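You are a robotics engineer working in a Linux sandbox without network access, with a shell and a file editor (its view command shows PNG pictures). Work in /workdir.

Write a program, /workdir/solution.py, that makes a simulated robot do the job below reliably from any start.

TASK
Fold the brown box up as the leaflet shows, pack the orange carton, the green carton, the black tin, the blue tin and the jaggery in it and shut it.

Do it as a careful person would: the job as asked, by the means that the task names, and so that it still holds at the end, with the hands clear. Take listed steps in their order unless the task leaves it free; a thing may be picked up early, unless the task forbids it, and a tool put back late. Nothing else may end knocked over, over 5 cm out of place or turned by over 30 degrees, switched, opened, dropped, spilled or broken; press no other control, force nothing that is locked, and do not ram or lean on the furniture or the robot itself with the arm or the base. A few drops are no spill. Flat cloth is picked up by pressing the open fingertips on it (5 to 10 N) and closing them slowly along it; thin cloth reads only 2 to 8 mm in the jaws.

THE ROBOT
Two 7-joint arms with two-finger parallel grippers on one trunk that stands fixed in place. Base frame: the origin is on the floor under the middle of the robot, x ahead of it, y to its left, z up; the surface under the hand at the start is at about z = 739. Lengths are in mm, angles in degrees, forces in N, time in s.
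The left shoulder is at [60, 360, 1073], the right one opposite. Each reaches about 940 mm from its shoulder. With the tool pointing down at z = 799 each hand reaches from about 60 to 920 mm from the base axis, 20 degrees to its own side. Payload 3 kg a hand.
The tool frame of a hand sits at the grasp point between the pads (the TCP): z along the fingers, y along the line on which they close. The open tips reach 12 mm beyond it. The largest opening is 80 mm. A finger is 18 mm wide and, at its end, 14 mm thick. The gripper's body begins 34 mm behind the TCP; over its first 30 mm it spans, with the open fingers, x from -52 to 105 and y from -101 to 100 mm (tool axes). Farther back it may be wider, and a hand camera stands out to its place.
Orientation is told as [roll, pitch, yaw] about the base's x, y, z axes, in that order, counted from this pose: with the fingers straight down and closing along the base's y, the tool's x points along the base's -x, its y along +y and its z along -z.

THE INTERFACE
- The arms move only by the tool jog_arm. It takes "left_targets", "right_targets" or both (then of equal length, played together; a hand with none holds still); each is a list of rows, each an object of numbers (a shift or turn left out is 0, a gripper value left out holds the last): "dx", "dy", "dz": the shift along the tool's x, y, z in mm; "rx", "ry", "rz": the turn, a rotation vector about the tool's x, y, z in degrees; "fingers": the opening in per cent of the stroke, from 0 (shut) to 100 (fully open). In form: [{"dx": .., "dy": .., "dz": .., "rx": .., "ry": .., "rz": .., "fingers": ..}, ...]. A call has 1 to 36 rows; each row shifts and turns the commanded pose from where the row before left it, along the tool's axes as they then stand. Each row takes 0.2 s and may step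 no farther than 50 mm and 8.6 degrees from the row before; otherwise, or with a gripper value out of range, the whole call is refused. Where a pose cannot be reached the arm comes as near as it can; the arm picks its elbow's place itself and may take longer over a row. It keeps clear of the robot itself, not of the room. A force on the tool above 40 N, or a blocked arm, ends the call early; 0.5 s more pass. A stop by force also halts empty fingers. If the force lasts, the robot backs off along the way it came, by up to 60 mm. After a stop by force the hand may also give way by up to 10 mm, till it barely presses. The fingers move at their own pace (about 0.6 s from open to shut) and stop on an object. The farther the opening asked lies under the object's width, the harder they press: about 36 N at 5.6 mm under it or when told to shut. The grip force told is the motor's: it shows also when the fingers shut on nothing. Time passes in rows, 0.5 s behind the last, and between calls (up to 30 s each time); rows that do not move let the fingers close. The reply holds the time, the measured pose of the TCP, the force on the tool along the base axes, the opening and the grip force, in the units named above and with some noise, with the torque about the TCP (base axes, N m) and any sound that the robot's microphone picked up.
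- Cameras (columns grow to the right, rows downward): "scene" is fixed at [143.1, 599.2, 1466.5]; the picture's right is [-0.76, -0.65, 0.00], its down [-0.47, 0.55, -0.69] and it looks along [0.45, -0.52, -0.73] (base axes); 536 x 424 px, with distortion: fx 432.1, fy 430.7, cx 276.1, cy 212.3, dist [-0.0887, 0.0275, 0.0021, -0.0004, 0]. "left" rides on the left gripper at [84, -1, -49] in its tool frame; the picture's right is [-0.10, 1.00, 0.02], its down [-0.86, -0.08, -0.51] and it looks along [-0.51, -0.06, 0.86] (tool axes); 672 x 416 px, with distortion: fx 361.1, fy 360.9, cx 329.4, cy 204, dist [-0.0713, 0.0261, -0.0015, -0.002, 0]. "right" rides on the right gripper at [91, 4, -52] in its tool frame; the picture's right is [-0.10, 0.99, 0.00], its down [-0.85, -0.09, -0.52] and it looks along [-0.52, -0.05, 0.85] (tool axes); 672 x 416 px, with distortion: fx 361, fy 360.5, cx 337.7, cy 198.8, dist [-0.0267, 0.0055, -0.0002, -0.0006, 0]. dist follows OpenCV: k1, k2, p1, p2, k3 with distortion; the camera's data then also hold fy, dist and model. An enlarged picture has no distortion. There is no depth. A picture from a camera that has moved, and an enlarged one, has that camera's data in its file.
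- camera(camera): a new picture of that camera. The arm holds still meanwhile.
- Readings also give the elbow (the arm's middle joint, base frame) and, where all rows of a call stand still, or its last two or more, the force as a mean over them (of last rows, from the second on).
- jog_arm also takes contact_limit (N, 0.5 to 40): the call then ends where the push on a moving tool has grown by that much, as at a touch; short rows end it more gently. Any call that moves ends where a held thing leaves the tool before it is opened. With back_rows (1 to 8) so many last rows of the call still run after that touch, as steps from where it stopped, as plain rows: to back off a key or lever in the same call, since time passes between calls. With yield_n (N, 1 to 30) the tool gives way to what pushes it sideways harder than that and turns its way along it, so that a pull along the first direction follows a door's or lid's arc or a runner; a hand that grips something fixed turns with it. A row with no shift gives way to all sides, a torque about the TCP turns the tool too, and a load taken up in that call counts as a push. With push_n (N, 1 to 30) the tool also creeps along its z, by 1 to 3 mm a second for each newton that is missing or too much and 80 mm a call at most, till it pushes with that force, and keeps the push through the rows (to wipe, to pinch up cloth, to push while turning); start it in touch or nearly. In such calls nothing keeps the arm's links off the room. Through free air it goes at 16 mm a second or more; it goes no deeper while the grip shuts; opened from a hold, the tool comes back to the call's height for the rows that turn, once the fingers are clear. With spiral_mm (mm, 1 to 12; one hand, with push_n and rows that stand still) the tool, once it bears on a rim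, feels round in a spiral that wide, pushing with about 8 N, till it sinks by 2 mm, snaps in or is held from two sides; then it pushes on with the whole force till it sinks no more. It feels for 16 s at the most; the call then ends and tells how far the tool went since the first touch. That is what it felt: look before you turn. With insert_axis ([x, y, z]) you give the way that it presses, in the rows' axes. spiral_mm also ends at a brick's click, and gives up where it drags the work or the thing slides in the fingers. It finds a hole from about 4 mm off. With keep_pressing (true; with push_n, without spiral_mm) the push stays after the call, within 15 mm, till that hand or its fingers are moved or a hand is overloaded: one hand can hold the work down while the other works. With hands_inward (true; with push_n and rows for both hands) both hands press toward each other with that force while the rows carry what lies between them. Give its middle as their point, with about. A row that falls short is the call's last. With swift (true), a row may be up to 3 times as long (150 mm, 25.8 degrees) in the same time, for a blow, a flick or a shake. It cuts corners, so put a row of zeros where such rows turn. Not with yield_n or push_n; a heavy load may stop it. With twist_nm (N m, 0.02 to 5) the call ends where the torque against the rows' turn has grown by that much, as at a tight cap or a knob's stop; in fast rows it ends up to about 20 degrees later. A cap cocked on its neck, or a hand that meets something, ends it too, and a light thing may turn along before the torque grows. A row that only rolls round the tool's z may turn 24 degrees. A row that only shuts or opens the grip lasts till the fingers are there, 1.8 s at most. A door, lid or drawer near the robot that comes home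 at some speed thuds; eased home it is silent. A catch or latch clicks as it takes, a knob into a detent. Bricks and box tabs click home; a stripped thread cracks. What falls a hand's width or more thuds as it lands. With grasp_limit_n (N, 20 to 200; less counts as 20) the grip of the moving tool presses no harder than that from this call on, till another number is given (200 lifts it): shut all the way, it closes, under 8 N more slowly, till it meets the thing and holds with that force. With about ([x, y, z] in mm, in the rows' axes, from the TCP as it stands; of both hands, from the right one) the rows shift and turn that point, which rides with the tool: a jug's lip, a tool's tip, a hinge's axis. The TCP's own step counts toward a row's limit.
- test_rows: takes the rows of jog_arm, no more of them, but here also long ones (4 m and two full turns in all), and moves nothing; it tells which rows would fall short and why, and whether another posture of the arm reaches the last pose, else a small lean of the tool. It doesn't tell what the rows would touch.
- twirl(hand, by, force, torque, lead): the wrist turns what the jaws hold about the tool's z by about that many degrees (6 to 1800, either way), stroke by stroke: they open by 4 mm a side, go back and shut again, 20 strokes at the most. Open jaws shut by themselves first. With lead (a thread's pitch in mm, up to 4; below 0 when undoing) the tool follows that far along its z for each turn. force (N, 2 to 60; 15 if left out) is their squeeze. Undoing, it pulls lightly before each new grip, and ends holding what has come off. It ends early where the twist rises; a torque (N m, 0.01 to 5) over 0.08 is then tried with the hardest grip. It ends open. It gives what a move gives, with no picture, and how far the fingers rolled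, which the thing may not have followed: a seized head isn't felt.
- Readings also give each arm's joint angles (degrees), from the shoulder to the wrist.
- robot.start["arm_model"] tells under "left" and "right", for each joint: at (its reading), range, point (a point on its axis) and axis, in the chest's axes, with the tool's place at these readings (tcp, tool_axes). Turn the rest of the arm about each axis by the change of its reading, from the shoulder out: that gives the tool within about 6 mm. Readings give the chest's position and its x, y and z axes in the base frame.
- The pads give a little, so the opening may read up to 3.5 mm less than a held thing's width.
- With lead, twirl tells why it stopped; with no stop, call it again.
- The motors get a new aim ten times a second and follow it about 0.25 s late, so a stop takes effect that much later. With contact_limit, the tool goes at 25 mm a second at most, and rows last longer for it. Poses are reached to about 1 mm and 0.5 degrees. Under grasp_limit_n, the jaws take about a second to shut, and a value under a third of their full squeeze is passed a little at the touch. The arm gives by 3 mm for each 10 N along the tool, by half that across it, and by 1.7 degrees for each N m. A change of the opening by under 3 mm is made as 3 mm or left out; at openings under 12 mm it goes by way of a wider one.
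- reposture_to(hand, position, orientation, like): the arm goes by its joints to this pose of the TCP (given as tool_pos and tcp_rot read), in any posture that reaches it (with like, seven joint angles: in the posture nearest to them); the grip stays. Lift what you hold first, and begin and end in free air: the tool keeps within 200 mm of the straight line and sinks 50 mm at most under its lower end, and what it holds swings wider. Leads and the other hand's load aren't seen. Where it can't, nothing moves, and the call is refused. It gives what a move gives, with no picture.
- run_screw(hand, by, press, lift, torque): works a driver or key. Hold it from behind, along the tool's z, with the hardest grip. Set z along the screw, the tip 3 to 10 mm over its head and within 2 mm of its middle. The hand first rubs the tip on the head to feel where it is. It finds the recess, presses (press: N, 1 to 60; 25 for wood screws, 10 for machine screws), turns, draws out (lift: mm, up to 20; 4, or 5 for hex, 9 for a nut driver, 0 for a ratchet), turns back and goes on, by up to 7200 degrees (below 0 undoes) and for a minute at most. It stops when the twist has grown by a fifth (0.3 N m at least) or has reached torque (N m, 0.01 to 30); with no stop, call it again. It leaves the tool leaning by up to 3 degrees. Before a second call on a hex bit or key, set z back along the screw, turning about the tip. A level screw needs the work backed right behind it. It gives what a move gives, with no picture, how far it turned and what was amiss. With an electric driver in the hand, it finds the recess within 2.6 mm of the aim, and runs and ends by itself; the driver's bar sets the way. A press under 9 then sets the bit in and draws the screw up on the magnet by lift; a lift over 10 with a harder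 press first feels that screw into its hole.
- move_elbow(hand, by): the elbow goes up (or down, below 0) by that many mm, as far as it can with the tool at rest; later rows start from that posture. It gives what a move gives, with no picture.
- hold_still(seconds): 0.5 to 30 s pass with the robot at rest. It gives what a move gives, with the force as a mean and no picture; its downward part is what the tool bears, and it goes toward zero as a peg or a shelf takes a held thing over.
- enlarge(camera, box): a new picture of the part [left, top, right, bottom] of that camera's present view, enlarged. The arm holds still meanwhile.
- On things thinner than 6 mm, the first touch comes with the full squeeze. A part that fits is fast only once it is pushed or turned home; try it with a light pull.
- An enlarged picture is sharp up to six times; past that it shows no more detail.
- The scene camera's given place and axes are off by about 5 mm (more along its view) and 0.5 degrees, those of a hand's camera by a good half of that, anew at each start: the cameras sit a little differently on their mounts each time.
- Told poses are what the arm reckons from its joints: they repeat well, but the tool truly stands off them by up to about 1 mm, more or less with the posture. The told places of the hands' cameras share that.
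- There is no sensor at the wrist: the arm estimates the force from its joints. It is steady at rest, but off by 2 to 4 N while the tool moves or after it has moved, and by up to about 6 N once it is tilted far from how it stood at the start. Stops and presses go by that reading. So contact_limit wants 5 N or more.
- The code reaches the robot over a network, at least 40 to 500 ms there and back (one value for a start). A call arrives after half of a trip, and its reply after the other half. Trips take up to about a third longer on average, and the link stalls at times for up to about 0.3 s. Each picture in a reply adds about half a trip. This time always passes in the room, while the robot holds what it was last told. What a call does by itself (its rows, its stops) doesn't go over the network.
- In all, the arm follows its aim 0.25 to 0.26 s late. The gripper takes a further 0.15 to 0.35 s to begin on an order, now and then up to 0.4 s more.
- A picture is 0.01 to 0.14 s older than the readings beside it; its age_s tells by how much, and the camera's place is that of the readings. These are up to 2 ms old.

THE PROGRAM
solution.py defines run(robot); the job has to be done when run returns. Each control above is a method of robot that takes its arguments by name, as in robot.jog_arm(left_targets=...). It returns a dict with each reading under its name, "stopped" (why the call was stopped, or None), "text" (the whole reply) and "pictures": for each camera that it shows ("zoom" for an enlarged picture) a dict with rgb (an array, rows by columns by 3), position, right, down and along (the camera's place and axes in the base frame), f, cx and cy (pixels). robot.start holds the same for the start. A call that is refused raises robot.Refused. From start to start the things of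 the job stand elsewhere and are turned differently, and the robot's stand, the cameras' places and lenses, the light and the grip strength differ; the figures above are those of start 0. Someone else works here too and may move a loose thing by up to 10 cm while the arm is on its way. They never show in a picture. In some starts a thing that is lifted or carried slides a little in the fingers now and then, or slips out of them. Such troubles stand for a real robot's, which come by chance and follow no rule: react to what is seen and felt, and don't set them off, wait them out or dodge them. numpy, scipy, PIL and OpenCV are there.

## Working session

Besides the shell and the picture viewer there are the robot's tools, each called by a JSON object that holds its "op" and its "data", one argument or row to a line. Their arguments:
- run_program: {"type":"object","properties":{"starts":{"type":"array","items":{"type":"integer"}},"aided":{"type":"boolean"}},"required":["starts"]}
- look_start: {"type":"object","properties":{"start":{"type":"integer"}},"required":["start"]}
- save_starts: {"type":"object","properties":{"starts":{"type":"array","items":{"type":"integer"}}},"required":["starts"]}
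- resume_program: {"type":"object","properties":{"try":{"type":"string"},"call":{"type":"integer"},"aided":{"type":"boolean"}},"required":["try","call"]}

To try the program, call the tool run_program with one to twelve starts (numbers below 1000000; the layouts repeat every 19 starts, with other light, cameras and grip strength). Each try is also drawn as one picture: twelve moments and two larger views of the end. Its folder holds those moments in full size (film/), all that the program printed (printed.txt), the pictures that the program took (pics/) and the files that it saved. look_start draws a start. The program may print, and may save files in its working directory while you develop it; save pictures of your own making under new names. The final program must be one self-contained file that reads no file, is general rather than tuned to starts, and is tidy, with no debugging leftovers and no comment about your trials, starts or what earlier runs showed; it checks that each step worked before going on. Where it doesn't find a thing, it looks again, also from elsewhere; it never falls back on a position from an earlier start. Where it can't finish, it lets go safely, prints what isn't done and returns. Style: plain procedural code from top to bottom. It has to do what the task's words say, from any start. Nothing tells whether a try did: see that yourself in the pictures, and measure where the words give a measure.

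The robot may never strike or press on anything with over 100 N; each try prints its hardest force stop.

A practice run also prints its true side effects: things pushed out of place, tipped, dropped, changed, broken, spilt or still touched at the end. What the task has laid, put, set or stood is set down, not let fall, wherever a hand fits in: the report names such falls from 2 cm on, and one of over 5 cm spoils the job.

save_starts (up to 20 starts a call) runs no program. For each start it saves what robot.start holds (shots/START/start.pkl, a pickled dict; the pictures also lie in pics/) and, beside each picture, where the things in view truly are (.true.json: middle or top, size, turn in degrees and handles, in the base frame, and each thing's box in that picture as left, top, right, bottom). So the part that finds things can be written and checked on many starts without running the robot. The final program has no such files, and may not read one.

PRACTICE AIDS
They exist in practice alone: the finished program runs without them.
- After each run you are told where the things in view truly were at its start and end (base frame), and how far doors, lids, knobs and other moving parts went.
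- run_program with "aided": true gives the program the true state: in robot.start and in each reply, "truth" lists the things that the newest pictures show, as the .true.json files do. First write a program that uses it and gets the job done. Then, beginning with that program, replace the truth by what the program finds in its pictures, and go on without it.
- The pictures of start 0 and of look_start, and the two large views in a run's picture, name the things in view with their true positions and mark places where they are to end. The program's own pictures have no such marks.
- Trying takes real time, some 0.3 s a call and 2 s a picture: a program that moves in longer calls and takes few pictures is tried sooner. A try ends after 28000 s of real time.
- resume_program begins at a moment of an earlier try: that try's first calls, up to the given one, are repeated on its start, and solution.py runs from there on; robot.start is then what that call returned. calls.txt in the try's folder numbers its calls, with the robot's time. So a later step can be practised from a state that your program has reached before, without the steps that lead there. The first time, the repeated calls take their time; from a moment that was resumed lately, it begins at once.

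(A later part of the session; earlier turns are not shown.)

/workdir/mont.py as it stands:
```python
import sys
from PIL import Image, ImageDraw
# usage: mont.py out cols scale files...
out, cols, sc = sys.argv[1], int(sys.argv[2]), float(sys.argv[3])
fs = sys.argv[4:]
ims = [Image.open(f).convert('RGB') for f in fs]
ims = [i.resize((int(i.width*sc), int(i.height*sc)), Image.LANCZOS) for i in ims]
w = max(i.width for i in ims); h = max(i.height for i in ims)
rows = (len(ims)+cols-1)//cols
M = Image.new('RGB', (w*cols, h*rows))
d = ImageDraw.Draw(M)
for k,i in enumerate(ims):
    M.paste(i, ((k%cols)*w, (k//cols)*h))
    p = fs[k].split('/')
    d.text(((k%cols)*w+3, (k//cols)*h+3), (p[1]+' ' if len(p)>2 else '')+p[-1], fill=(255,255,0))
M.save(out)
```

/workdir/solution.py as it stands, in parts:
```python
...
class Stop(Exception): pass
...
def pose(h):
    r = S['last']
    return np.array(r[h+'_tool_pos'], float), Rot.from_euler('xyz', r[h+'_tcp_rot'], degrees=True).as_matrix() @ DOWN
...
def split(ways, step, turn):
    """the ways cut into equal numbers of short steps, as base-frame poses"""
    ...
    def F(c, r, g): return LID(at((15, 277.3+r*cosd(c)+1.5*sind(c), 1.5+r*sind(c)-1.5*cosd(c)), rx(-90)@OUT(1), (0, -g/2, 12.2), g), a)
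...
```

View /workdir/pics/tops.png

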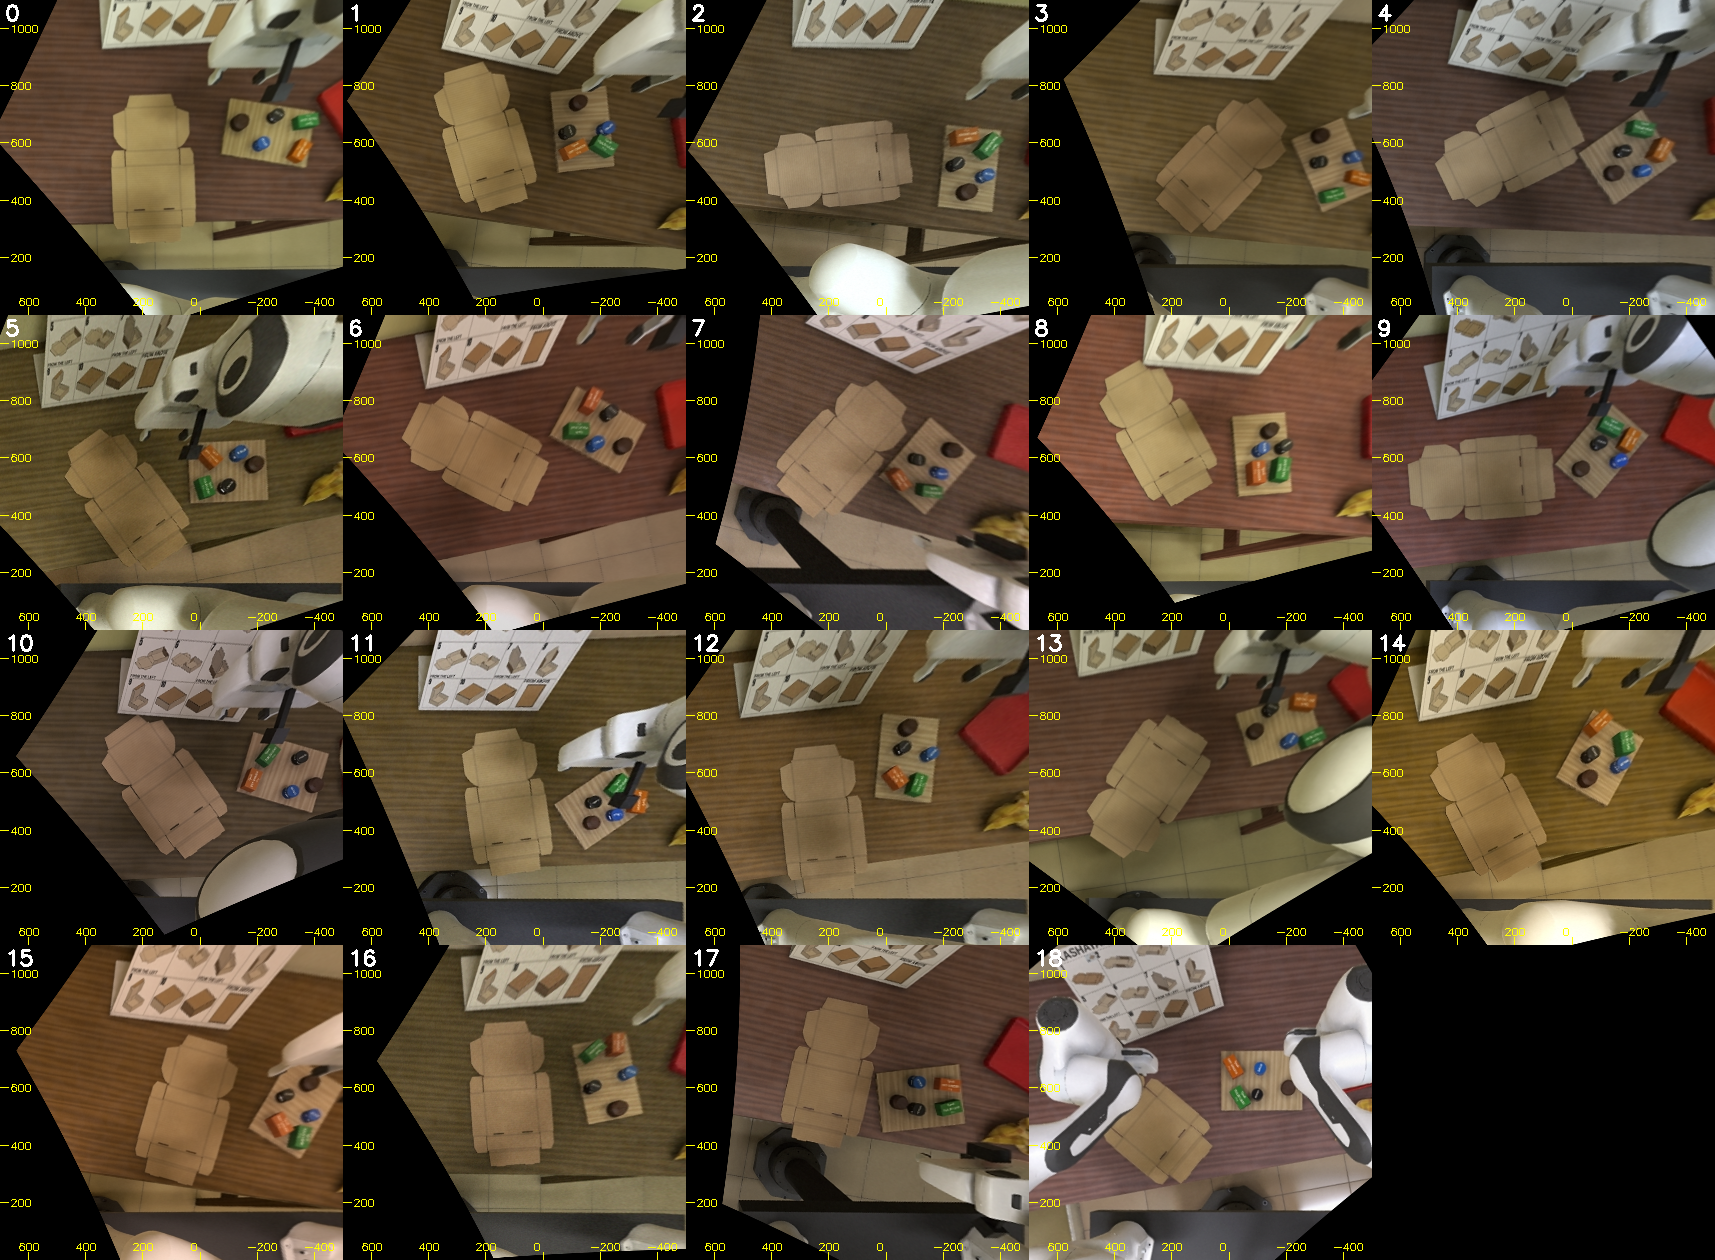

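```bash
mkdir -p /workdir/src && cd /workdir && cat > src/a_motion.py <<'E'
"""Folds the mailer box in the leaflet's order, packs the five things into it and shuts it.

Places are in mm in the box's frame: the origin lies on the table under the middle of the box's floor,
x points to its right side, y toward the lid, z up. s is -1 for the left and +1 for the right hand or side.
A pose is (position, axes, opening); an opening of None leaves the fingers as they are.
"""
import re

import cv2
import numpy as np
from scipy import ndimage
from scipy.optimize import least_squares
from scipy.spatial.transform import Rotation

LEFT, RIGHT = -1, 1
HAND = {LEFT: 'left', RIGHT: 'right'}
DOWN = np.diag([-1.0, 1.0, -1.0])
TIP = 12.2                                          # the fingertips' reach beyond the TCP
UPRIGHT_POSTURE = [-30, 30, 55, 135, -30, 30, -55]  # joint angles that keep the elbows apart
LEVEL_POSTURE = [20, 55, -15, 95, 100, 100, 75]     # joint angles for a hand that points across the box

state = {}


# ---------------------------------------------------------------- geometry

def vec(*values):
    return np.array(values, float)


def sind(angle):
    return np.sin(np.radians(angle))


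def cosd(angle):
    return np.cos(np.radians(angle))


def turn(axis, angle):
    return cv2.Rodrigues(vec(*axis) * np.radians(angle))[0]


def rx(angle):
    return turn((1, 0, 0), angle)


def ry(angle):
    return turn((0, 1, 0), angle)


def rz(angle):
    return turn((0, 0, 1), angle)


def ramp(first, last, step):
    return np.linspace(first, last, int(np.ceil(abs(last - first) / step)) + 1)


def at(place, axes, point=(0, 0, 0), opening=None):
    """The pose that puts a point of the tool at a place."""
    return vec(*place) - axes @ vec(*point), axes, opening


def about(pivot, rotation, pose):
    return vec(*pivot) + rotation @ (pose[0] - vec(*pivot)), rotation @ pose[1], pose[2]


def shifted(pose, x=0, y=0, z=0):
    return pose[0] + vec(x, y, z), pose[1], pose[2]


def with_opening(pose, opening):
    return pose[0], pose[1], opening


def outward(s, lean=0):
    """Axes of a hand that points down and closes along y, with its camera and its lean to side s."""
    return ry(s * lean) @ rz(90 + 90 * s) @ DOWN


def to_base(pose):
    return state['origin'] + rz(state['yaw']) @ pose[0], rz(state['yaw']) @ pose[1], pose[2]


def to_box(pose):
    return rz(-state['yaw']) @ (pose[0] - state['origin']), rz(-state['yaw']) @ pose[1], pose[2]


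# ---------------------------------------------------------------- motion

def call(control, **arguments):
    reply = getattr(state['robot'], control)(**arguments)
    if 'left_tool_pos' in reply:
        state['reply'] = reply
    state['clicks'] += sum(line.count('click') for line in reply['text'].split('\n') if line.startswith('heard'))
    return reply


def reading(s, name):
    return np.array(state['reply'][HAND[s] + '_' + name], float)


def measured(s):
    axes = Rotation.from_euler('xyz', reading(s, 'tcp_rot'), degrees=True).as_matrix() @ DOWN
    return to_box((reading(s, 'tool_pos'), axes, None))


def aim(s):
    return to_box(state['aim'][s])


def cut_up(ways, step, swing):
    """Cuts the ways of the hands into equally many short steps."""
    steps, now = {s: [] for s in ways}, {s: aim(s) for s in ways}
    for k in range(max(map(len, ways.values()))):
        goal = {s: way[min(k, len(way) - 1)] for s, way in ways.items()}
        shift = {s: goal[s][0] - now[s][0] for s in ways}
        spin = {s: Rotation.from_matrix(now[s][1].T @ goal[s][1]).as_rotvec(degrees=True) for s in ways}
        count = 1 + int(max(max(np.linalg.norm(shift[s]) / step, np.linalg.norm(spin[s]) / swing) for s in ways) * 0.999)
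        for s in ways:
            steps[s] += [(now[s][0] + shift[s] * part, now[s][1] @ turn(spin[s], part), goal[s][2])
                         for part in np.arange(1, count + 1) / count]
        now = goal
    return steps


def as_rows(start, steps):
    rows = []
    for (place, axes, _), (next_place, next_axes, opening) in zip([start] + steps, steps):
        change = np.r_[axes.T @ (next_place - place), Rotation.from_matrix(axes.T @ next_axes).as_rotvec(degrees=True)]
        rows.append(dict(zip(('dx', 'dy', 'dz', 'rx', 'ry', 'rz'), change.tolist())))
        if opening is not None:
            rows[-1]['fingers'] = float(np.clip(opening / 0.8, 0, 100))
    return rows


def move_hands(ways, step=40, swing=8, **options):
    """Moves the hands along their ways. Returns False where a touch that was asked for ended the move."""
    ways = {s: way if isinstance(way, list) else [way] for s, way in ways.items()}
    while all(ways.values()):
        ways, done = cut_up(ways, step, swing), 36
        reply = call('jog_arm', **{HAND[s] + '_targets': as_rows(aim(s), ways[s][:done]) for s in ways}, **options)
        for s in ways:
            state['aim'][s] = to_base(ways[s][:done][-1])
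        trouble = reply['stopped'] or ('a pose was out of reach' if 'out of reach' in reply['text'] else None)
        if trouble:
            # A stop makes both hands give way, so the hand at rest is sent back to its place too.
            count = max(map(len, ways.values()))
            for s in HAND:
                ways.setdefault(s, [with_opening(aim(s), None)] * count)
                state['aim'][s] = to_base(measured(s))
            if 'left the tool' in trouble:
                done = int(re.search(r'row (\d+)', trouble + ' row 36').group(1))
                done = min(done, count) - 1
            elif reply['stopped'] and 'contact_limit' in options:
                return False
            else:
                raise RuntimeError(trouble)
        ways = {s: way[done:] for s, way in ways.items()}
    return True


def move(s, way, **options):
    return move_hands({s: way}, **options)


def set_fingers(s, opening, **options):
    move(s, with_opening(aim(s), opening), **options)
    return float(reading(s, 'opening'))


def wait(seconds):
    call('hold_still', seconds=seconds)


def repose(s, pose, posture):
    """Takes the arm by its joints to a pose in free air."""
    place, axes, _ = to_base(pose)
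    angles = Rotation.from_matrix(axes @ DOWN).as_euler('xyz', degrees=True)
    call('reposture_to', hand=HAND[s], position=place.tolist(), orientation=angles.tolist(), like=posture)
    state['aim'][s] = to_base(pose)


def raised(pose, height):
    return shifted(pose, z=max(0, height - pose[0][2]))


def reach(s, pose, height=110):
    """Goes up, across at a safe height and slowly down to a pose."""
    move(s, [raised(with_opening(aim(s), None), height), raised(pose, height)])
    move(s, pose, step=15)


E
cat > src/dbg.py <<'E'


# ---- development only
import pickle
np.set_printoptions(precision=1, suppress=True, linewidth=200)
TRUTH = {}; DBG = {'n': 0, 'log': 'log.pkl', 'shown': {}}
_call = call
def note(r):
    for t in (r.get('truth') or []): TRUTH[t['name']] = t
    with open(DBG['log'], 'ab') as f: pickle.dump({k: v for k, v in r.items() if k != 'pictures'} | {'frame': (state.get('origin'), state.get('yaw')), 'tag': DBG.get('tag')}, f)
def call(control, **a):
    r = _call(control, **a); DBG['n'] += 1; note(r)
    if r['stopped'] and 'contact_limit' not in a: print('  %d STOP' % DBG['n'], r['stopped'][8:75])
    for l in r['text'].split('\n'):
        if 'out of reach' in l: print('  %d !!' % DBG['n'], l[:22], '..', l[l.rfind('row '):][:110])
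        if l.startswith('heard'): print('  %d' % DBG['n'], l[:40])
    return r
SHORT = {'right side':'RS','left side':'LS','front wall':'FW','back wall':'BW','wall top':'WT','inner wall':'IW','lid':'LID','lid flap':'FL','right front ear':'RFE','left front ear':'LFE','right back ear':'RBE','left back ear':'LBE','right lid wing':'RW','left lid wing':'LW'}
def fmt(v, d=0): return ','.join('%.*f' % (d, x) for x in v)
def show(tag, *hands):
    t = '%d %s:' % (DBG['n'], tag)
    for s in hands: t += ' %s(%s)F(%s)g%.1f' % (HAND[s][0], fmt(measured(s)[0], 1), fmt(reading(s, 'ft_force')@rz(state['yaw'])), reading(s, 'opening'))
    for n, b in TRUTH.items():
        if n == 'brown box': v = ' box(%s)y%.0ft%.0f' % (fmt((b['centre']-state['origin'])@rz(state['yaw'])), b['yaw']-state['yaw'], b['tilt'])
        elif 'now' in b: v = ' %s=%d' % (SHORT.get(n[10:], n[10:]), round(b['now']))
        else: continue
        if DBG['shown'].get(n, v if v.endswith('=0') else None) != v: t += v
        DBG['shown'][n] = v
    print(t)
def true_frame(z=True):
    b = TRUTH['brown box']
    state['origin'] = vec(*b['centre'][:2], b['centre'][2]-1.5 if z else state['origin'][2]); state['yaw'] = b['yaw']
def begin(robot):
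    state.update(robot=robot, reply=robot.start, clicks=0, origin=vec(520, 100, 739), yaw=-90.0)
    state['aim'] = {s: to_base(measured(s)) for s in HAND}; note(robot.start)
E
cat > src/r.py <<'E'
def run(robot):
    begin(robot)
    move_hands({s: [(vec(s*230, 0, 380), rz(90+45*s)@DOWN, 80), (vec(s*230, 0, 450), outward(s, -15), 80)] for s in HAND})
    for s in HAND: repose(s, aim(s), UPRIGHT_POSTURE)
    for c in ('left', 'right', 'scene'): call('camera', camera=c)
    move(RIGHT, (vec(380, 0, 300), outward(1), 80))
    true_frame(); show('start')
    c0, y0 = state['origin'].copy(), state['yaw']; goal, y1 = vec(505, 170, c0[2]), -76
    P = lambda c, y, z: to_box(at(c+rz(y)@vec(0, 45, z), rz(-45+y-(y0+y1)/2)@DOWN, (0, 0, TIP), 60))
    reach(LEFT, P(c0, y0, 25)); move(LEFT, P(c0, y0, -15), step=3, contact_limit=7); show('touch', LEFT); print(state['reply']['stopped'])
    move(LEFT, shifted(aim(LEFT), z=-3)); show('press', LEFT)
    z = aim(LEFT)[0][2]-TIP
    move(LEFT, P(goal, y1, z), step=12, swing=4); show('dragged', LEFT)
    move(LEFT, [P(goal, y1, 20), P(goal, y1, 200)])
    state['origin'], state['yaw'] = goal, y1
    move_hands({s: (vec(s*140, 50, 280), outward(s), 80) for s in HAND})
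    for s in HAND: repose(s, aim(s), UPRIGHT_POSTURE)
    for c in ('left', 'right'): call('camera', camera=c)
    show('after', LEFT, RIGHT)
E
cat > mk.sh <<'E'
cd /workdir; cat src/[a-h]_*.py src/dbg.py src/r.py > solution.py
E
sh mk.sh; python -c "import solution"
```

```text
(no output)
```

{"op": "run_program", "data": {
  "starts": [13,9,18],
  "aided": true
}}

```text
start 13: the program ran to its end; ended at 35 s after 18 calls; force stops 0; side effects: none; picture: runs/057_start13/film.png
truly, at the start (base frame, mm): brown box middle [606.0, 252.0, 733.0], turned 56.0 degrees; orange carton middle [835.0, -233.0, 750.0], turned 84.0 degrees; brown box inside top [604.0, 253.0, 735.0], turned 56.0 degrees; green carton middle [713.0, -264.0, 750.0], turned 114.0 degrees; black tin middle [813.0, -124.0, 750.0], turned 73.0 degrees; blue tin middle [703.0, -188.0, 750.0], turned 149.0 degrees; jaggery middle [738.0, -74.0, 750.0], turned 44.0 degrees; brown box front wall middle [692.0, 194.0, 733.0], turned to -0.0 degrees (shut 90.0, open 0.0); brown box wall top middle [716.0, 178.0, 733.0], turned to -0.0 degrees (shut 90.0, open 0.0); brown box inner wall middle [739.0, 163.0, 733.0], turned to 0.0 degrees (shut 90.0, open 0.0); brown box left front ear middle [628.0, 97.0, 733.0], turned to -0.0 degrees (shut 90.0, open 0.0); brown box left side middle [540.0, 156.0, 733.0], turned to 0.0 degrees (shut 90.0, open 0.0); brown box right front ear middle [758.0, 290.0, 733.0], turned to -0.0 degrees (shut 90.0, open 0.0); brown box right side middle [671.0, 349.0, 733.0], turned to -0.0 degrees (shut 90.0, open 0.0); brown box back wall middle [519.0, 311.0, 733.0], turned to -0.0 degrees (shut 90.0, open 0.0); brown box left back ear middle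 [454.0, 214.0, 733.0], turned to 0.0 degrees (shut 90.0, open 0.0)
truly, at the end (base frame, mm): brown box middle [586.0, 199.0, 733.0], turned 44.0 degrees; brown box inside top [585.0, 201.0, 735.0], turned 44.0 degrees; green carton middle [713.0, -264.0, 750.0], turned 114.0 degrees; blue tin middle [703.0, -188.0, 750.0], turned 149.0 degrees; jaggery middle [738.0, -74.0, 750.0], turned 44.0 degrees; brown box left front ear middle [574.0, 43.0, 733.0], turned to 0.0 degrees (shut 90.0, open 0.0); brown box back wall middle [514.0, 275.0, 733.0], turned to -0.0 degrees (shut 90.0, open 0.0); brown box lid middle [446.0, 346.0, 733.0], turned to 0.0 degrees (shut 90.0, open 0.0); brown box right back ear middle [599.0, 355.0, 733.0], turned to 0.0 degrees (shut 90.0, open 0.0); brown box front wall middle [658.0, 124.0, 733.0], turned to 0.0 degrees (shut 90.0, open 0.0); brown box right lid wing middle [520.0, 422.0, 733.0], turned to 0.0 degrees (shut 90.0, open 0.0); brown box wall top middle [678.0, 103.0, 733.0], turned to -0.0 degrees (shut 90.0, open 0.0); brown box left side middle [502.0, 119.0, 733.0], turned to 0.0 degrees (shut 90.0, open 0.0); brown box inner wall middle [697.0, 83.0, 733.0], turned to -0.0 degrees (shut 90.0, open 0.0); brown box left back ear middle [430.0, 194.0, 733.0], turned to 0.0 degrees (shut 90.0, open 0.0); brown box right side middle [670.0, 280.0, 733.0], turned to 0.0 degrees (shut 90.0, open 0.0)
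truly, parts that move: brown box front wall turns from 90 (shut) to 0 (open) degrees: -0 at the start, -0 to -0 on the way, 0 at the end; brown box wall top turns from 90 (shut) to 0 (open) degrees: -0 at the start, -0 to -0 on the way, -0 at the end; brown box inner wall turns from 90 (shut) to 0 (open) degrees: 0 at the start, 0 to 0 on the way, -0 at the end; brown box left front ear turns from 90 (shut) to 0 (open) degrees: -0 at the start, -0 to -0 on the way, 0 at the end; brown box left side turns from 90 (shut) to 0 (open) degrees: 0 at the start, 0 to 0 on the way, 0 at the end; brown box right front ear turns from 90 (shut) to 0 (open) degrees: -0 at the start, -0 to -0 on the way, -0 at the end; brown box right side turns from 90 (shut) to 0 (open) degrees: -0 at the start, -0 to -0 on the way, 0 at the end; brown box back wall turns from 90 (shut) to 0 (open) degrees: -0 at the start, -0 to -0 on the way, -0 at the end
7 start: box(0,0,2)y0t0
10 touch: l(0.0,45.6,15.9)F(0,2,1)g60.1
stopped in row 9 (left hand): the force on the tool changed by as much as was asked; the commanded pose now lies on the row's line, as far along as the tool got
11 press: l(0.1,45.5,15.8)F(-1,4,8)g60.1
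12 dragged: l(-90.4,6.2,15.8)F(4,0,9)g59.8 box(-54,-12,2)y-12t0
18 after: l(-139.6,50.2,280.4)F(-2,-0,0)g79.9 r(140.5,50.0,279.8)F(1,-0,2)g79.9 box(-9,86,2)y120t0

start 9: the program crashed; ended at 20 s after 12 calls; force stops 1, the hardest at 40 N; side effects: remedy box is still touched; picture: runs/057_start9/film.png
truly, at the start (base frame, mm): brown box middle [524.0, 251.0, 750.0], turned 5.0 degrees; orange carton middle [645.0, -177.0, 766.0], turned 151.0 degrees; brown box inside top [524.0, 253.0, 752.0], turned 5.0 degrees; green carton middle [691.0, -114.0, 766.0], turned -116.0 degrees; black tin middle [635.0, -76.0, 767.0], turned 71.0 degrees; blue tin middle [574.0, -144.0, 767.0], turned -73.0 degrees; jaggery middle [549.0, -18.0, 767.0], turned -88.0 degrees; brown box right side middle [641.0, 261.0, 750.0], turned to 0.0 degrees (shut 90.0, open 0.0); brown box right front ear middle [649.0, 156.0, 750.0], turned to -0.0 degrees (shut 90.0, open 0.0); brown box front wall middle [533.0, 147.0, 750.0], turned to -0.0 degrees (shut 90.0, open 0.0); brown box wall top middle [535.0, 119.0, 750.0], turned to -0.0 degrees (shut 90.0, open 0.0); remedy leaflet middle [868.0, 293.0, 881.0], turned -76.0 degrees; brown box right back ear middle [632.0, 364.0, 750.0], turned to 0.0 degrees (shut 90.0, open 0.0); brown box inner wall middle [537.0, 91.0, 750.0], turned to -0.0 degrees (shut 90.0, open 0.0); remedy board middle [619.0, -98.0, 753.0], turned -130.0 degrees; brown box back wall middle [516.0, 355.0, 750.0], turned to -0.0 degrees (shut 90.0, open 0.0)
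truly, at the end (base frame, mm): brown box middle [532.0, 232.0, 750.0], turned 2.0 degrees; orange carton middle [649.0, -190.0, 766.0], turned 152.0 degrees; brown box inside top [532.0, 234.0, 752.0], turned 2.0 degrees; green carton middle [694.0, -126.0, 766.0], turned -115.0 degrees; black tin middle [637.0, -88.0, 767.0], turned 72.0 degrees; blue tin middle [577.0, -157.0, 767.0], turned -72.0 degrees; jaggery middle [550.0, -32.0, 767.0], turned -87.0 degrees; brown box front wall middle [536.0, 128.0, 750.0], turned to 0.0 degrees (shut 90.0, open 0.0); brown box back wall middle [529.0, 337.0, 750.0], turned to 0.0 degrees (shut 90.0, open 0.0); brown box right side middle [649.0, 236.0, 750.0], turned to 0.0 degrees (shut 90.0, open 0.0); brown box left side middle [416.0, 229.0, 750.0], turned to 0.0 degrees (shut 90.0, open 0.0); brown box wall top middle [537.0, 100.0, 750.0], turned to 0.0 degrees (shut 90.0, open 0.0); brown box right front ear middle [652.0, 131.0, 750.0], turned to 0.0 degrees (shut 90.0, open 0.0); brown box inner wall middle [537.0, 72.0, 750.0], turned to 0.0 degrees (shut 90.0, open 0.0); brown box right back ear middle [646.0, 340.0, 750.0], turned to 0.0 degrees (shut 90.0, open 0.0); brown box left front ear middle [419.0, 124.0, 750.0], turned to 0.0 degrees (shut 90.0, open 0.0)
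truly, parts that move: brown box right side turns from 90 (shut) to 0 (open) degrees: 0 at the start, 0 to 0 on the way, 0 at the end; brown box right front ear turns from 90 (shut) to 0 (open) degrees: -0 at the start, -0 to -0 on the way, 0 at the end; brown box front wall turns from 90 (shut) to 0 (open) degrees: -0 at the start, -0 to -0 on the way, 0 at the end; brown box wall top turns from 90 (shut) to 0 (open) degrees: -0 at the start, -0 to -0 on the way, 0 at the end; brown box right back ear turns from 90 (shut) to 0 (open) degrees: 0 at the start, 0 to 0 on the way, 0 at the end; brown box inner wall turns from 90 (shut) to 0 (open) degrees: -0 at the start, -0 to -0 on the way, 0 at the end; brown box back wall turns from 90 (shut) to 0 (open) degrees: -0 at the start, -0 to -0 on the way, 0 at the end; brown box left side turns from 90 (shut) to 0 (open) degrees: 0 at the start, 0 to 0 on the way, 0 at the end
7 start: box(0,0,2)y0t0
10 touch: l(0.2,44.7,15.4)F(1,0,0)g60.1 box(1,-0,2)y0t0
stopped in row 10 (left hand): the force on the tool changed by as much as was asked; the commanded pose now lies on the row's line, as far along as the tool got
11 press: l(0.2,44.6,15.3)F(-1,-1,7)g59.9
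  12 STOP in row 15 (left hand): the force on the tool passed its limit at 40
Traceback (most recent call last):
  File "solution.py", line 241, in run
    move(LEFT, P(goal, y1, z), step=12, swing=4); show('dragged', LEFT)
    ~~~~^^^^^^^^^^^^^^^^^^^^^^^^^^^^^^^^^^^^^^^^
  File "solution.py", line 164, in move
    return move_hands({s: way}, **options)
  File "solution.py", line 158, in move_hands
    raise RuntimeError(trouble)
RuntimeError: stopped in row 15 (left hand): the force on the tool passed its limit at 40 N (the readings are from after the stop); the commanded pose is now the measured one

start 18: the program ran to its end; ended at 30 s after 18 calls; force stops 0; side effects: none; picture: runs/057_start18/film.png
truly, at the start (base frame, mm): brown box middle [446.0, 258.0, 744.0], turned -40.0 degrees; orange carton middle [666.0, -11.0, 760.0], turned -151.0 degrees; brown box inside top [447.0, 259.0, 745.0], turned -40.0 degrees; green carton middle [560.0, -35.0, 760.0], turned -148.0 degrees; black tin middle [569.0, -93.0, 761.0], turned -22.0 degrees; blue tin middle [659.0, -103.0, 761.0], turned -22.0 degrees; jaggery middle [595.0, -201.0, 760.0], turned -45.0 degrees; brown box right back ear middle [602.0, 263.0, 744.0], turned to 0.0 degrees (shut 90.0, open 0.0); brown box right side middle [536.0, 183.0, 744.0], turned to 0.0 degrees (shut 90.0, open 0.0); brown box back wall middle [513.0, 338.0, 744.0], turned to -0.0 degrees (shut 90.0, open 0.0); brown box right lid wing middle [660.0, 348.0, 744.0], turned to 0.0 degrees (shut 90.0, open 0.0); brown box lid middle [577.0, 414.0, 744.0], turned to 0.0 degrees (shut 90.0, open 0.0); brown box right front ear middle [468.0, 102.0, 744.0], turned to -0.0 degrees (shut 90.0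, open 0.0); brown box left back ear middle [424.0, 412.0, 744.0], turned to 0.0 degrees (shut 90.0, open 0.0); brown box front wall middle [379.0, 178.0, 744.0], turned to -0.0 degrees (shut 90.0, open 0.0); remedy board middle [623.0, -109.0, 746.0], turned 0.0 degrees
truly, at the end (base frame, mm): brown box middle [488.0, 195.0, 744.0], turned -44.0 degrees; orange carton middle [668.0, -13.0, 760.0], turned -151.0 degrees; brown box inside top [489.0, 196.0, 745.0], turned -44.0 degrees; green carton middle [562.0, -37.0, 760.0], turned -148.0 degrees; black tin middle [571.0, -95.0, 761.0], turned -22.0 degrees; blue tin middle [661.0, -105.0, 761.0], turned -22.0 degrees; jaggery middle [597.0, -203.0, 760.0], turned -45.0 degrees; brown box left back ear middle [477.0, 350.0, 744.0], turned to 0.0 degrees (shut 90.0, open 0.0); brown box back wall middle [561.0, 269.0, 744.0], turned to -0.0 degrees (shut 90.0, open 0.0); brown box right side middle [571.0, 113.0, 744.0], turned to 0.0 degrees (shut 90.0, open 0.0); brown box right front ear middle [497.0, 38.0, 744.0], turned to 0.1 degrees (shut 90.0, open 0.0); brown box left lid wing middle [556.0, 417.0, 744.0], turned to 0.0 degrees (shut 90.0, open 0.0); brown box lid middle [630.0, 340.0, 744.0], turned to 0.0 degrees (shut 90.0, open 0.0); brown box left side middle [404.0, 276.0, 744.0], turned to 0.0 degrees (shut 90.0, open 0.0); brown box right back ear middle [643.0, 187.0, 744.0], turned to 0.0 degrees (shut 90.0, open 0.0); remedy board middle [625.0, -112.0, 746.0], turned 0.0 degrees
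truly, parts that move: brown box right back ear turns from 90 (shut) to 0 (open) degrees: 0 at the start, 0 to 0 on the way, 0 at the end; brown box right side turns from 90 (shut) to 0 (open) degrees: 0 at the start, 0 to 0 on the way, 0 at the end; brown box back wall turns from 90 (shut) to 0 (open) degrees: -0 at the start, -0 to -0 on the way, -0 at the end; brown box right lid wing turns from 90 (shut) to 0 (open) degrees: 0 at the start, 0 to 0 on the way, 0 at the end; brown box lid turns from 90 (shut) to 0 (open) degrees: 0 at the start, 0 to 0 on the way, 0 at the end; brown box right front ear turns from 90 (shut) to 0 (open) degrees: -0 at the start, -0 to 0.1 on the way, 0.1 at the end; brown box left back ear turns from 90 (shut) to 0 (open) degrees: 0 at the start, 0 to 0 on the way, 0 at the end; brown box front wall turns from 90 (shut) to 0 (open) degrees: -0 at the start, -0 to -0 on the way, 0 at the end
7 start: box(0,0,2)y0t0
10 touch: l(-0.0,45.3,14.9)F(-1,1,2)g60.1
stopped in row 10 (left hand): the force on the tool changed by as much as was asked; the commanded pose now lies on the row's line, as far along as the tool got
11 press: l(-0.0,45.3,14.8)F(-3,-0,9)g60.1
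12 dragged: l(127.6,6.0,14.9)F(-4,2,10)g59.8 box(73,-21,2)y-4t0
18 after: l(-139.8,50.4,279.5)F(-1,1,1)g80.1 r(139.9,49.7,279.6)F(-2,-2,0)g80.1 box(-28,-10,2)y32t0
```

```bash
cd /workdir && cat > src/r.py <<'E'
def run(robot):
    begin(robot); true_frame()
    move(RIGHT, to_box((vec(520, -300, 1000), to_base(aim(RIGHT))[1], 80)))
    def trial(tag, R, point, g, depth, step, d, spin=0, place=(0, 45)):
        true_frame(); R = rz(-state['yaw'])@R if place == (0, 45) else R; d = rz(-state['yaw'])@vec(*d, 0)
        P = at((*place, 3), R, point, g)
        reach(LEFT, shifted(P, z=8), 40); move(LEFT, shifted(P, z=-depth), step=3); z = (measured(LEFT)[0]+R@point)[2]
        move(LEFT, shifted(about((*place, 0), rz(spin), P), *d[:2], -depth), step=step, swing=step/2); F = reading(LEFT, 'ft_force')
        move(LEFT, shifted(aim(LEFT), z=150)); call('camera', camera='left'); b = TRUTH['brown box']
        got = vec(*b['centre'])+rz(b['yaw'])@vec(*place, 0)-to_base(at((*place, 0), R))[0]
        print(tag, 'z %.1f' % z, 'F', fmt(F), 'got', fmt(got[:2]), b['yaw']-state['yaw'])
    D = rz(-45)@DOWN
    trial('slow', D, (0, 0, TIP), 60, 3.5, 2, (0, 50))
    trial('light', D, (0, 0, TIP), 60, 1, 8, (-50, 0))
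    trial('hard', D, (0, 0, TIP), 60, 7, 8, (50, 0))
    trial('heel', rz(-45)@outward(-1, 20), (9, 0, TIP), 60, 3.5, 8, (-50, 0))
    trial('heel spin', rz(-45)@outward(-1, 20), (9, 0, TIP), 80, 3.5, 8, (0, 0), -30)
    trial('slow spin', D, (0, 0, TIP), 80, 3.5, 2, (0, 0), -30)
    trial('slot', rx(-35)@rz(-90)@DOWN, (9, 0, TIP), 72, 4, 6, (0, 0), -30, (0, -72.35))
E
sh mk.sh; python mont.py pics/m.png 3 0.75 runs/057_start13/pics/00[4-6]_*.png runs/057_start18/pics/00[45]_*.png runs/057_start18/pics/017_*.png; ls runs/057_start18/pics/*.png
```

```text
runs/057_start18/pics/000_left.png
runs/057_start18/pics/000_right.png
runs/057_start18/pics/000_scene.png
runs/057_start18/pics/005_left.png
runs/057_start18/pics/006_right.png
runs/057_start18/pics/007_scene.png
runs/057_start18/pics/022_left.png
runs/057_start18/pics/023_right.pngTraceback (most recent call last):
  File "/workdir/mont.py", line 6, in <module>
    ims = [Image.open(f).convert('RGB') for f in fs]
           ~~~~~~~~~~^^^
    fp = builtins.open(filename, "rb")
FileNotFoundError: [Errno 2] No such file or directory: 'runs/057_start18/pics/017_*.png'
```

{"op": "resume_program", "data": {
  "try": "057_start13",
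  "call": 18,
  "aided": true
}}

```text
start 13: the program crashed; ended at 63 s after 17 calls; force stops 1, the hardest at 40 N; side effects: remedy box is still touched; picture: runs/058_start13/film.png
truly, at the start (base frame, mm): brown box middle [606.0, 252.0, 733.0], turned 56.0 degrees; orange carton middle [835.0, -233.0, 750.0], turned 84.0 degrees; brown box inside top [604.0, 253.0, 735.0], turned 56.0 degrees; green carton middle [713.0, -264.0, 750.0], turned 114.0 degrees; black tin middle [813.0, -124.0, 750.0], turned 73.0 degrees; blue tin middle [703.0, -188.0, 750.0], turned 149.0 degrees; jaggery middle [738.0, -74.0, 750.0], turned 44.0 degrees; brown box front wall middle [692.0, 194.0, 733.0], turned to -0.0 degrees (shut 90.0, open 0.0); brown box wall top middle [716.0, 178.0, 733.0], turned to -0.0 degrees (shut 90.0, open 0.0); brown box inner wall middle [739.0, 163.0, 733.0], turned to 0.0 degrees (shut 90.0, open 0.0); brown box left front ear middle [628.0, 97.0, 733.0], turned to -0.0 degrees (shut 90.0, open 0.0); brown box left side middle [540.0, 156.0, 733.0], turned to 0.0 degrees (shut 90.0, open 0.0); brown box right front ear middle [758.0, 290.0, 733.0], turned to -0.0 degrees (shut 90.0, open 0.0); brown box right side middle [671.0, 349.0, 733.0], turned to -0.0 degrees (shut 90.0, open 0.0); brown box back wall middle [519.0, 311.0, 733.0], turned to -0.0 degrees (shut 90.0, open 0.0); brown box left back ear middle [454.0, 214.0, 733.0], turned to 0.0 degrees (shut 90.0, open 0.0)
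truly, at the end (base frame, mm): brown box middle [548.0, 234.0, 733.0], turned 42.0 degrees; brown box inside top [547.0, 236.0, 735.0], turned 42.0 degrees; green carton middle [713.0, -264.0, 750.0], turned 114.0 degrees; black tin middle [813.0, -124.0, 750.0], turned 73.0 degrees; blue tin middle [703.0, -188.0, 750.0], turned 149.0 degrees; jaggery middle [738.0, -74.0, 750.0], turned 44.0 degrees; brown box back wall middle [478.0, 312.0, 733.0], turned to -0.0 degrees (shut 90.0, open 0.0); brown box right side middle [635.0, 312.0, 733.0], turned to 0.0 degrees (shut 90.0, open 0.0); brown box left side middle [461.0, 156.0, 733.0], turned to 0.0 degrees (shut 90.0, open 0.0); brown box right back ear middle [565.0, 389.0, 733.0], turned to 0.0 degrees (shut 90.0, open 0.0); brown box left back ear middle [392.0, 234.0, 733.0], turned to 0.0 degrees (shut 90.0, open 0.0); brown box front wall middle [617.0, 157.0, 733.0], turned to 0.0 degrees (shut 90.0, open 0.0); brown box lid middle [412.0, 386.0, 733.0], turned to 0.0 degrees (shut 90.0, open 0.0); brown box wall top middle [636.0, 135.0, 733.0], turned to 0.0 degrees (shut 90.0, open 0.0); brown box right front ear middle [705.0, 234.0, 733.0], turned to 0.0 degrees (shut 90.0, open 0.0); brown box right lid wing middle [489.0, 459.0, 733.0], turned to 0.0 degrees (shut 90.0, open 0.0)
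truly, parts that move: brown box front wall turns from 90 (shut) to 0 (open) degrees: -0 at the start, -0 to -0 on the way, 0 at the end; brown box wall top turns from 90 (shut) to 0 (open) degrees: -0 at the start, -0 to -0 on the way, 0 at the end; brown box inner wall turns from 90 (shut) to 0 (open) degrees: 0 at the start, 0 to 0 on the way, -0 at the end; brown box left front ear turns from 90 (shut) to 0 (open) degrees: -0 at the start, -0 to -0 on the way, 0 at the end; brown box left side turns from 90 (shut) to 0 (open) degrees: 0 at the start, 0 to 0 on the way, 0 at the end; brown box right front ear turns from 90 (shut) to 0 (open) degrees: -0 at the start, -0 to -0 on the way, 0 at the end; brown box right side turns from 90 (shut) to 0 (open) degrees: -0 at the start, -0 to -0 on the way, 0 at the end; brown box back wall turns from 90 (shut) to 0 (open) degrees: -0 at the start, -0 to -0 on the way, -0 at the end
slow z 3.3 F -0,-4,10 got -7,37 0.0
light z 3.5 F 1,0,4 got -34,0 -2.0
  17 STOP in row 3 (left hand): the force on the tool passed its limit at 40 
Traceback (most recent call last):
  File "solution.py", line 243, in run
    trial('hard', D, (0, 0, TIP), 60, 7, 8, (50, 0))
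    ~~~~~^^^^^^^^^^^^^^^^^^^^^^^^^^^^^^^^^^^^^^^^^^^
  File "solution.py", line 236, in trial
    move(LEFT, shifted(about((*place, 0), rz(spin), P), *d[:2], -depth), step=step, swing=step/2); F = reading(LEFT, 'ft_force')
    ~~~~^^^^^^^^^^^^^^^^^^^^^^^^^^^^^^^^^^^^^^^^^^^^^^^^^^^^^^^^^^^^^^^^^^^^^^^^^^^^^^^^^^^^^^^^^
  File "solution.py", line 164, in move
    return move_hands({s: way}, **options)
  File "solution.py", line 158, in move_hands
    raise RuntimeError(trouble)
RuntimeError: stopped in row 3 (left hand): the force on the tool passed its limit at 40 N (the readings are from after the stop); the commanded pose is now the measured one
```

View /workdir/pics/m.png

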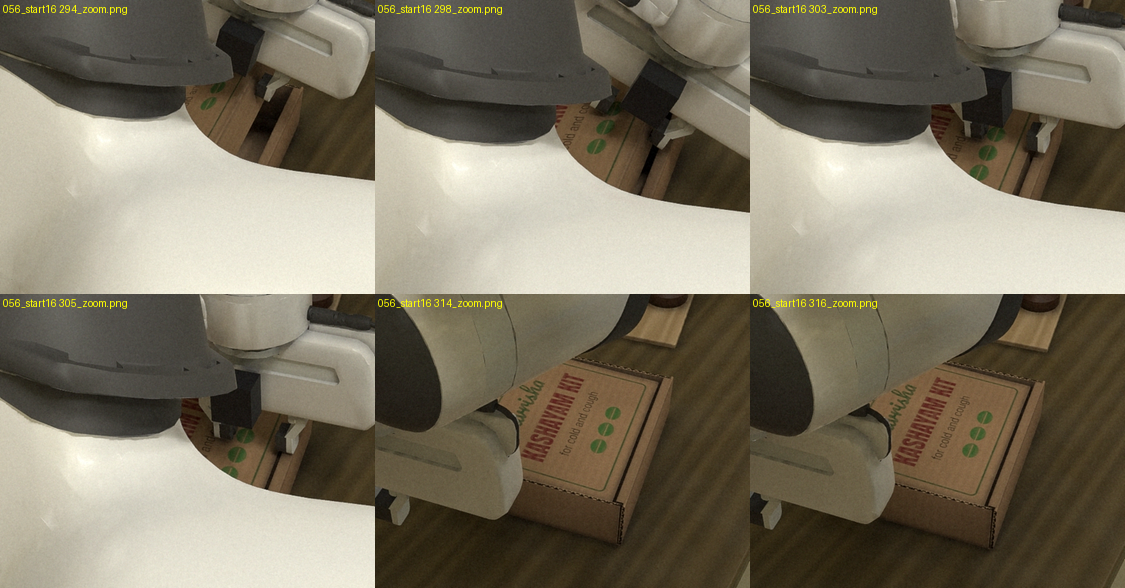

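```bash
cd /workdir && python - <<'E'
s=open('src/r.py').read()
s=s[:s.index("    trial('slow',")]+'''    for a in [('heel', rz(-45)@outward(-1, 20), (9, 0, TIP), 60, 2, 8, (-50, 0)),
      ('heel spin', rz(-45)@outward(-1, 20), (9, 0, TIP), 80, 2, 8, (0, 0), -30),
      ('slow spin', D, (0, 0, TIP), 80, 2, 2, (0, 0), -30),
      ('shut', D, (0, 0, TIP), 0, 2, 8, (0, 50)),
      ('slot', rx(-35)@rz(-90)@DOWN, (9, 0, TIP), 72, 3, 6, (0, 0), -30, (0, -72.35))]:
        try: trial(*a)
        except RuntimeError: move(LEFT, shifted(aim(LEFT), z=150)); call('camera', camera='left')
'''
open('src/r.py','w').write(s)
E
sh mk.sh; python mont.py pics/m.png 3 0.75 runs/057_start13/pics/00[5-7]_*.png runs/057_start18/pics/005_*.png runs/057_start18/pics/02[23]_*.png
```

```text
(no output)
```

{"op": "resume_program", "data": {
  "try": "057_start13",
  "call": 18,
  "aided": true
}}

```text
start 13: the program ran to its end; ended at 84 s after 31 calls; force stops 0; side effects: none; picture: runs/059_start13/film.png
truly, at the start (base frame, mm): brown box middle [606.0, 252.0, 733.0], turned 56.0 degrees; orange carton middle [835.0, -233.0, 750.0], turned 84.0 degrees; brown box inside top [604.0, 253.0, 735.0], turned 56.0 degrees; green carton middle [713.0, -264.0, 750.0], turned 114.0 degrees; black tin middle [813.0, -124.0, 750.0], turned 73.0 degrees; blue tin middle [703.0, -188.0, 750.0], turned 149.0 degrees; jaggery middle [738.0, -74.0, 750.0], turned 44.0 degrees; brown box front wall middle [692.0, 194.0, 733.0], turned to -0.0 degrees (shut 90.0, open 0.0); brown box wall top middle [716.0, 178.0, 733.0], turned to -0.0 degrees (shut 90.0, open 0.0); brown box inner wall middle [739.0, 163.0, 733.0], turned to 0.0 degrees (shut 90.0, open 0.0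); brown box left front ear middle [628.0, 97.0, 733.0], turned to -0.0 degrees (shut 90.0, open 0.0); brown box left side middle [540.0, 156.0, 733.0], turned to 0.0 degrees (shut 90.0, open 0.0); brown box right front ear middle [758.0, 290.0, 733.0], turned to -0.0 degrees (shut 90.0, open 0.0); brown box right side middle [671.0, 349.0, 733.0], turned to -0.0 degrees (shut 90.0, open 0.0); brown box back wall middle [519.0, 311.0, 733.0], turned to -0.0 degrees (shut 90.0, open 0.0); brown box left back ear middle [454.0, 214.0, 733.0], turned to 0.0 degrees (shut 90.0, open 0.0)
truly, at the end (base frame, mm): brown box middle [569.0, 265.0, 733.0], turned 9.0 degrees; orange carton middle [835.0, -233.0, 750.0], turned 84.0 degrees; green carton middle [713.0, -264.0, 750.0], turned 114.0 degrees; black tin middle [813.0, -124.0, 750.0], turned 73.0 degrees; blue tin middle [703.0, -188.0, 750.0], turned 149.0 degrees; jaggery middle [738.0, -74.0, 750.0], turned 44.0 degrees; brown box front wall middle [585.0, 162.0, 733.0], turned to 0.0 degrees (shut 90.0, open 0.0); brown box wall top middle [589.0, 134.0, 733.0], turned to 0.0 degrees (shut 90.0, open 0.0); brown box inner wall middle [594.0, 106.0, 733.0], turned to -0.0 degrees (shut 90.0, open 0.0); brown box left front ear middle [470.0, 143.0, 733.0], turned to 0.0 degrees (shut 90.0, open 0.0); brown box right front ear middle [700.0, 179.0, 733.0], turned to 0.0 degrees (shut 90.0, open 0.0); brown box left side middle [453.0, 247.0, 733.0], turned to 0.0 degrees (shut 90.0, open 0.0); brown box back wall middle [552.0, 368.0, 733.0], turned to -0.0 degrees (shut 90.0, open 0.0); brown box right back ear middle [667.0, 386.0, 733.0], turned to 0.0 degrees (shut 90.0, open 0.0); brown box lid middle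 [537.0, 466.0, 733.0], turned to 0.0 degrees (shut 90.0, open 0.0); brown box right lid wing middle [641.0, 485.0, 733.0], turned to 0.0 degrees (shut 90.0, open 0.0)
truly, parts that move: brown box front wall turns from 90 (shut) to 0 (open) degrees: -0 at the start, -0 to -0 on the way, 0 at the end; brown box wall top turns from 90 (shut) to 0 (open) degrees: -0 at the start, -0 to -0 on the way, 0 at the end; brown box inner wall turns from 90 (shut) to 0 (open) degrees: 0 at the start, 0 to 0 on the way, -0 at the end; brown box left front ear turns from 90 (shut) to 0 (open) degrees: -0 at the start, -0 to -0 on the way, 0 at the end; brown box left side turns from 90 (shut) to 0 (open) degrees: 0 at the start, 0 to 0 on the way, 0 at the end; brown box right front ear turns from 90 (shut) to 0 (open) degrees: -0 at the start, -0 to -0 on the way, 0 at the end; brown box right side turns from 90 (shut) to 0 (open) degrees: -0 at the start, -0 to -0 on the way, 0 at the end; brown box back wall turns from 90 (shut) to 0 (open) degrees: -0 at the start, -0 to -0 on the way, -0 at the end
heel z 3.3 F 1,-0,7 got -37,1 -2.0
heel spin z 3.2 F -1,-3,9 got -4,5 -2.0
slow spin z 3.6 F 0,-2,7 got -4,4 -3.0
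shut z 3.4 F -1,-3,6 got 2,44 -1.0
slot z 1.3 F 0,-1,10 got -0,2 -27.0
```

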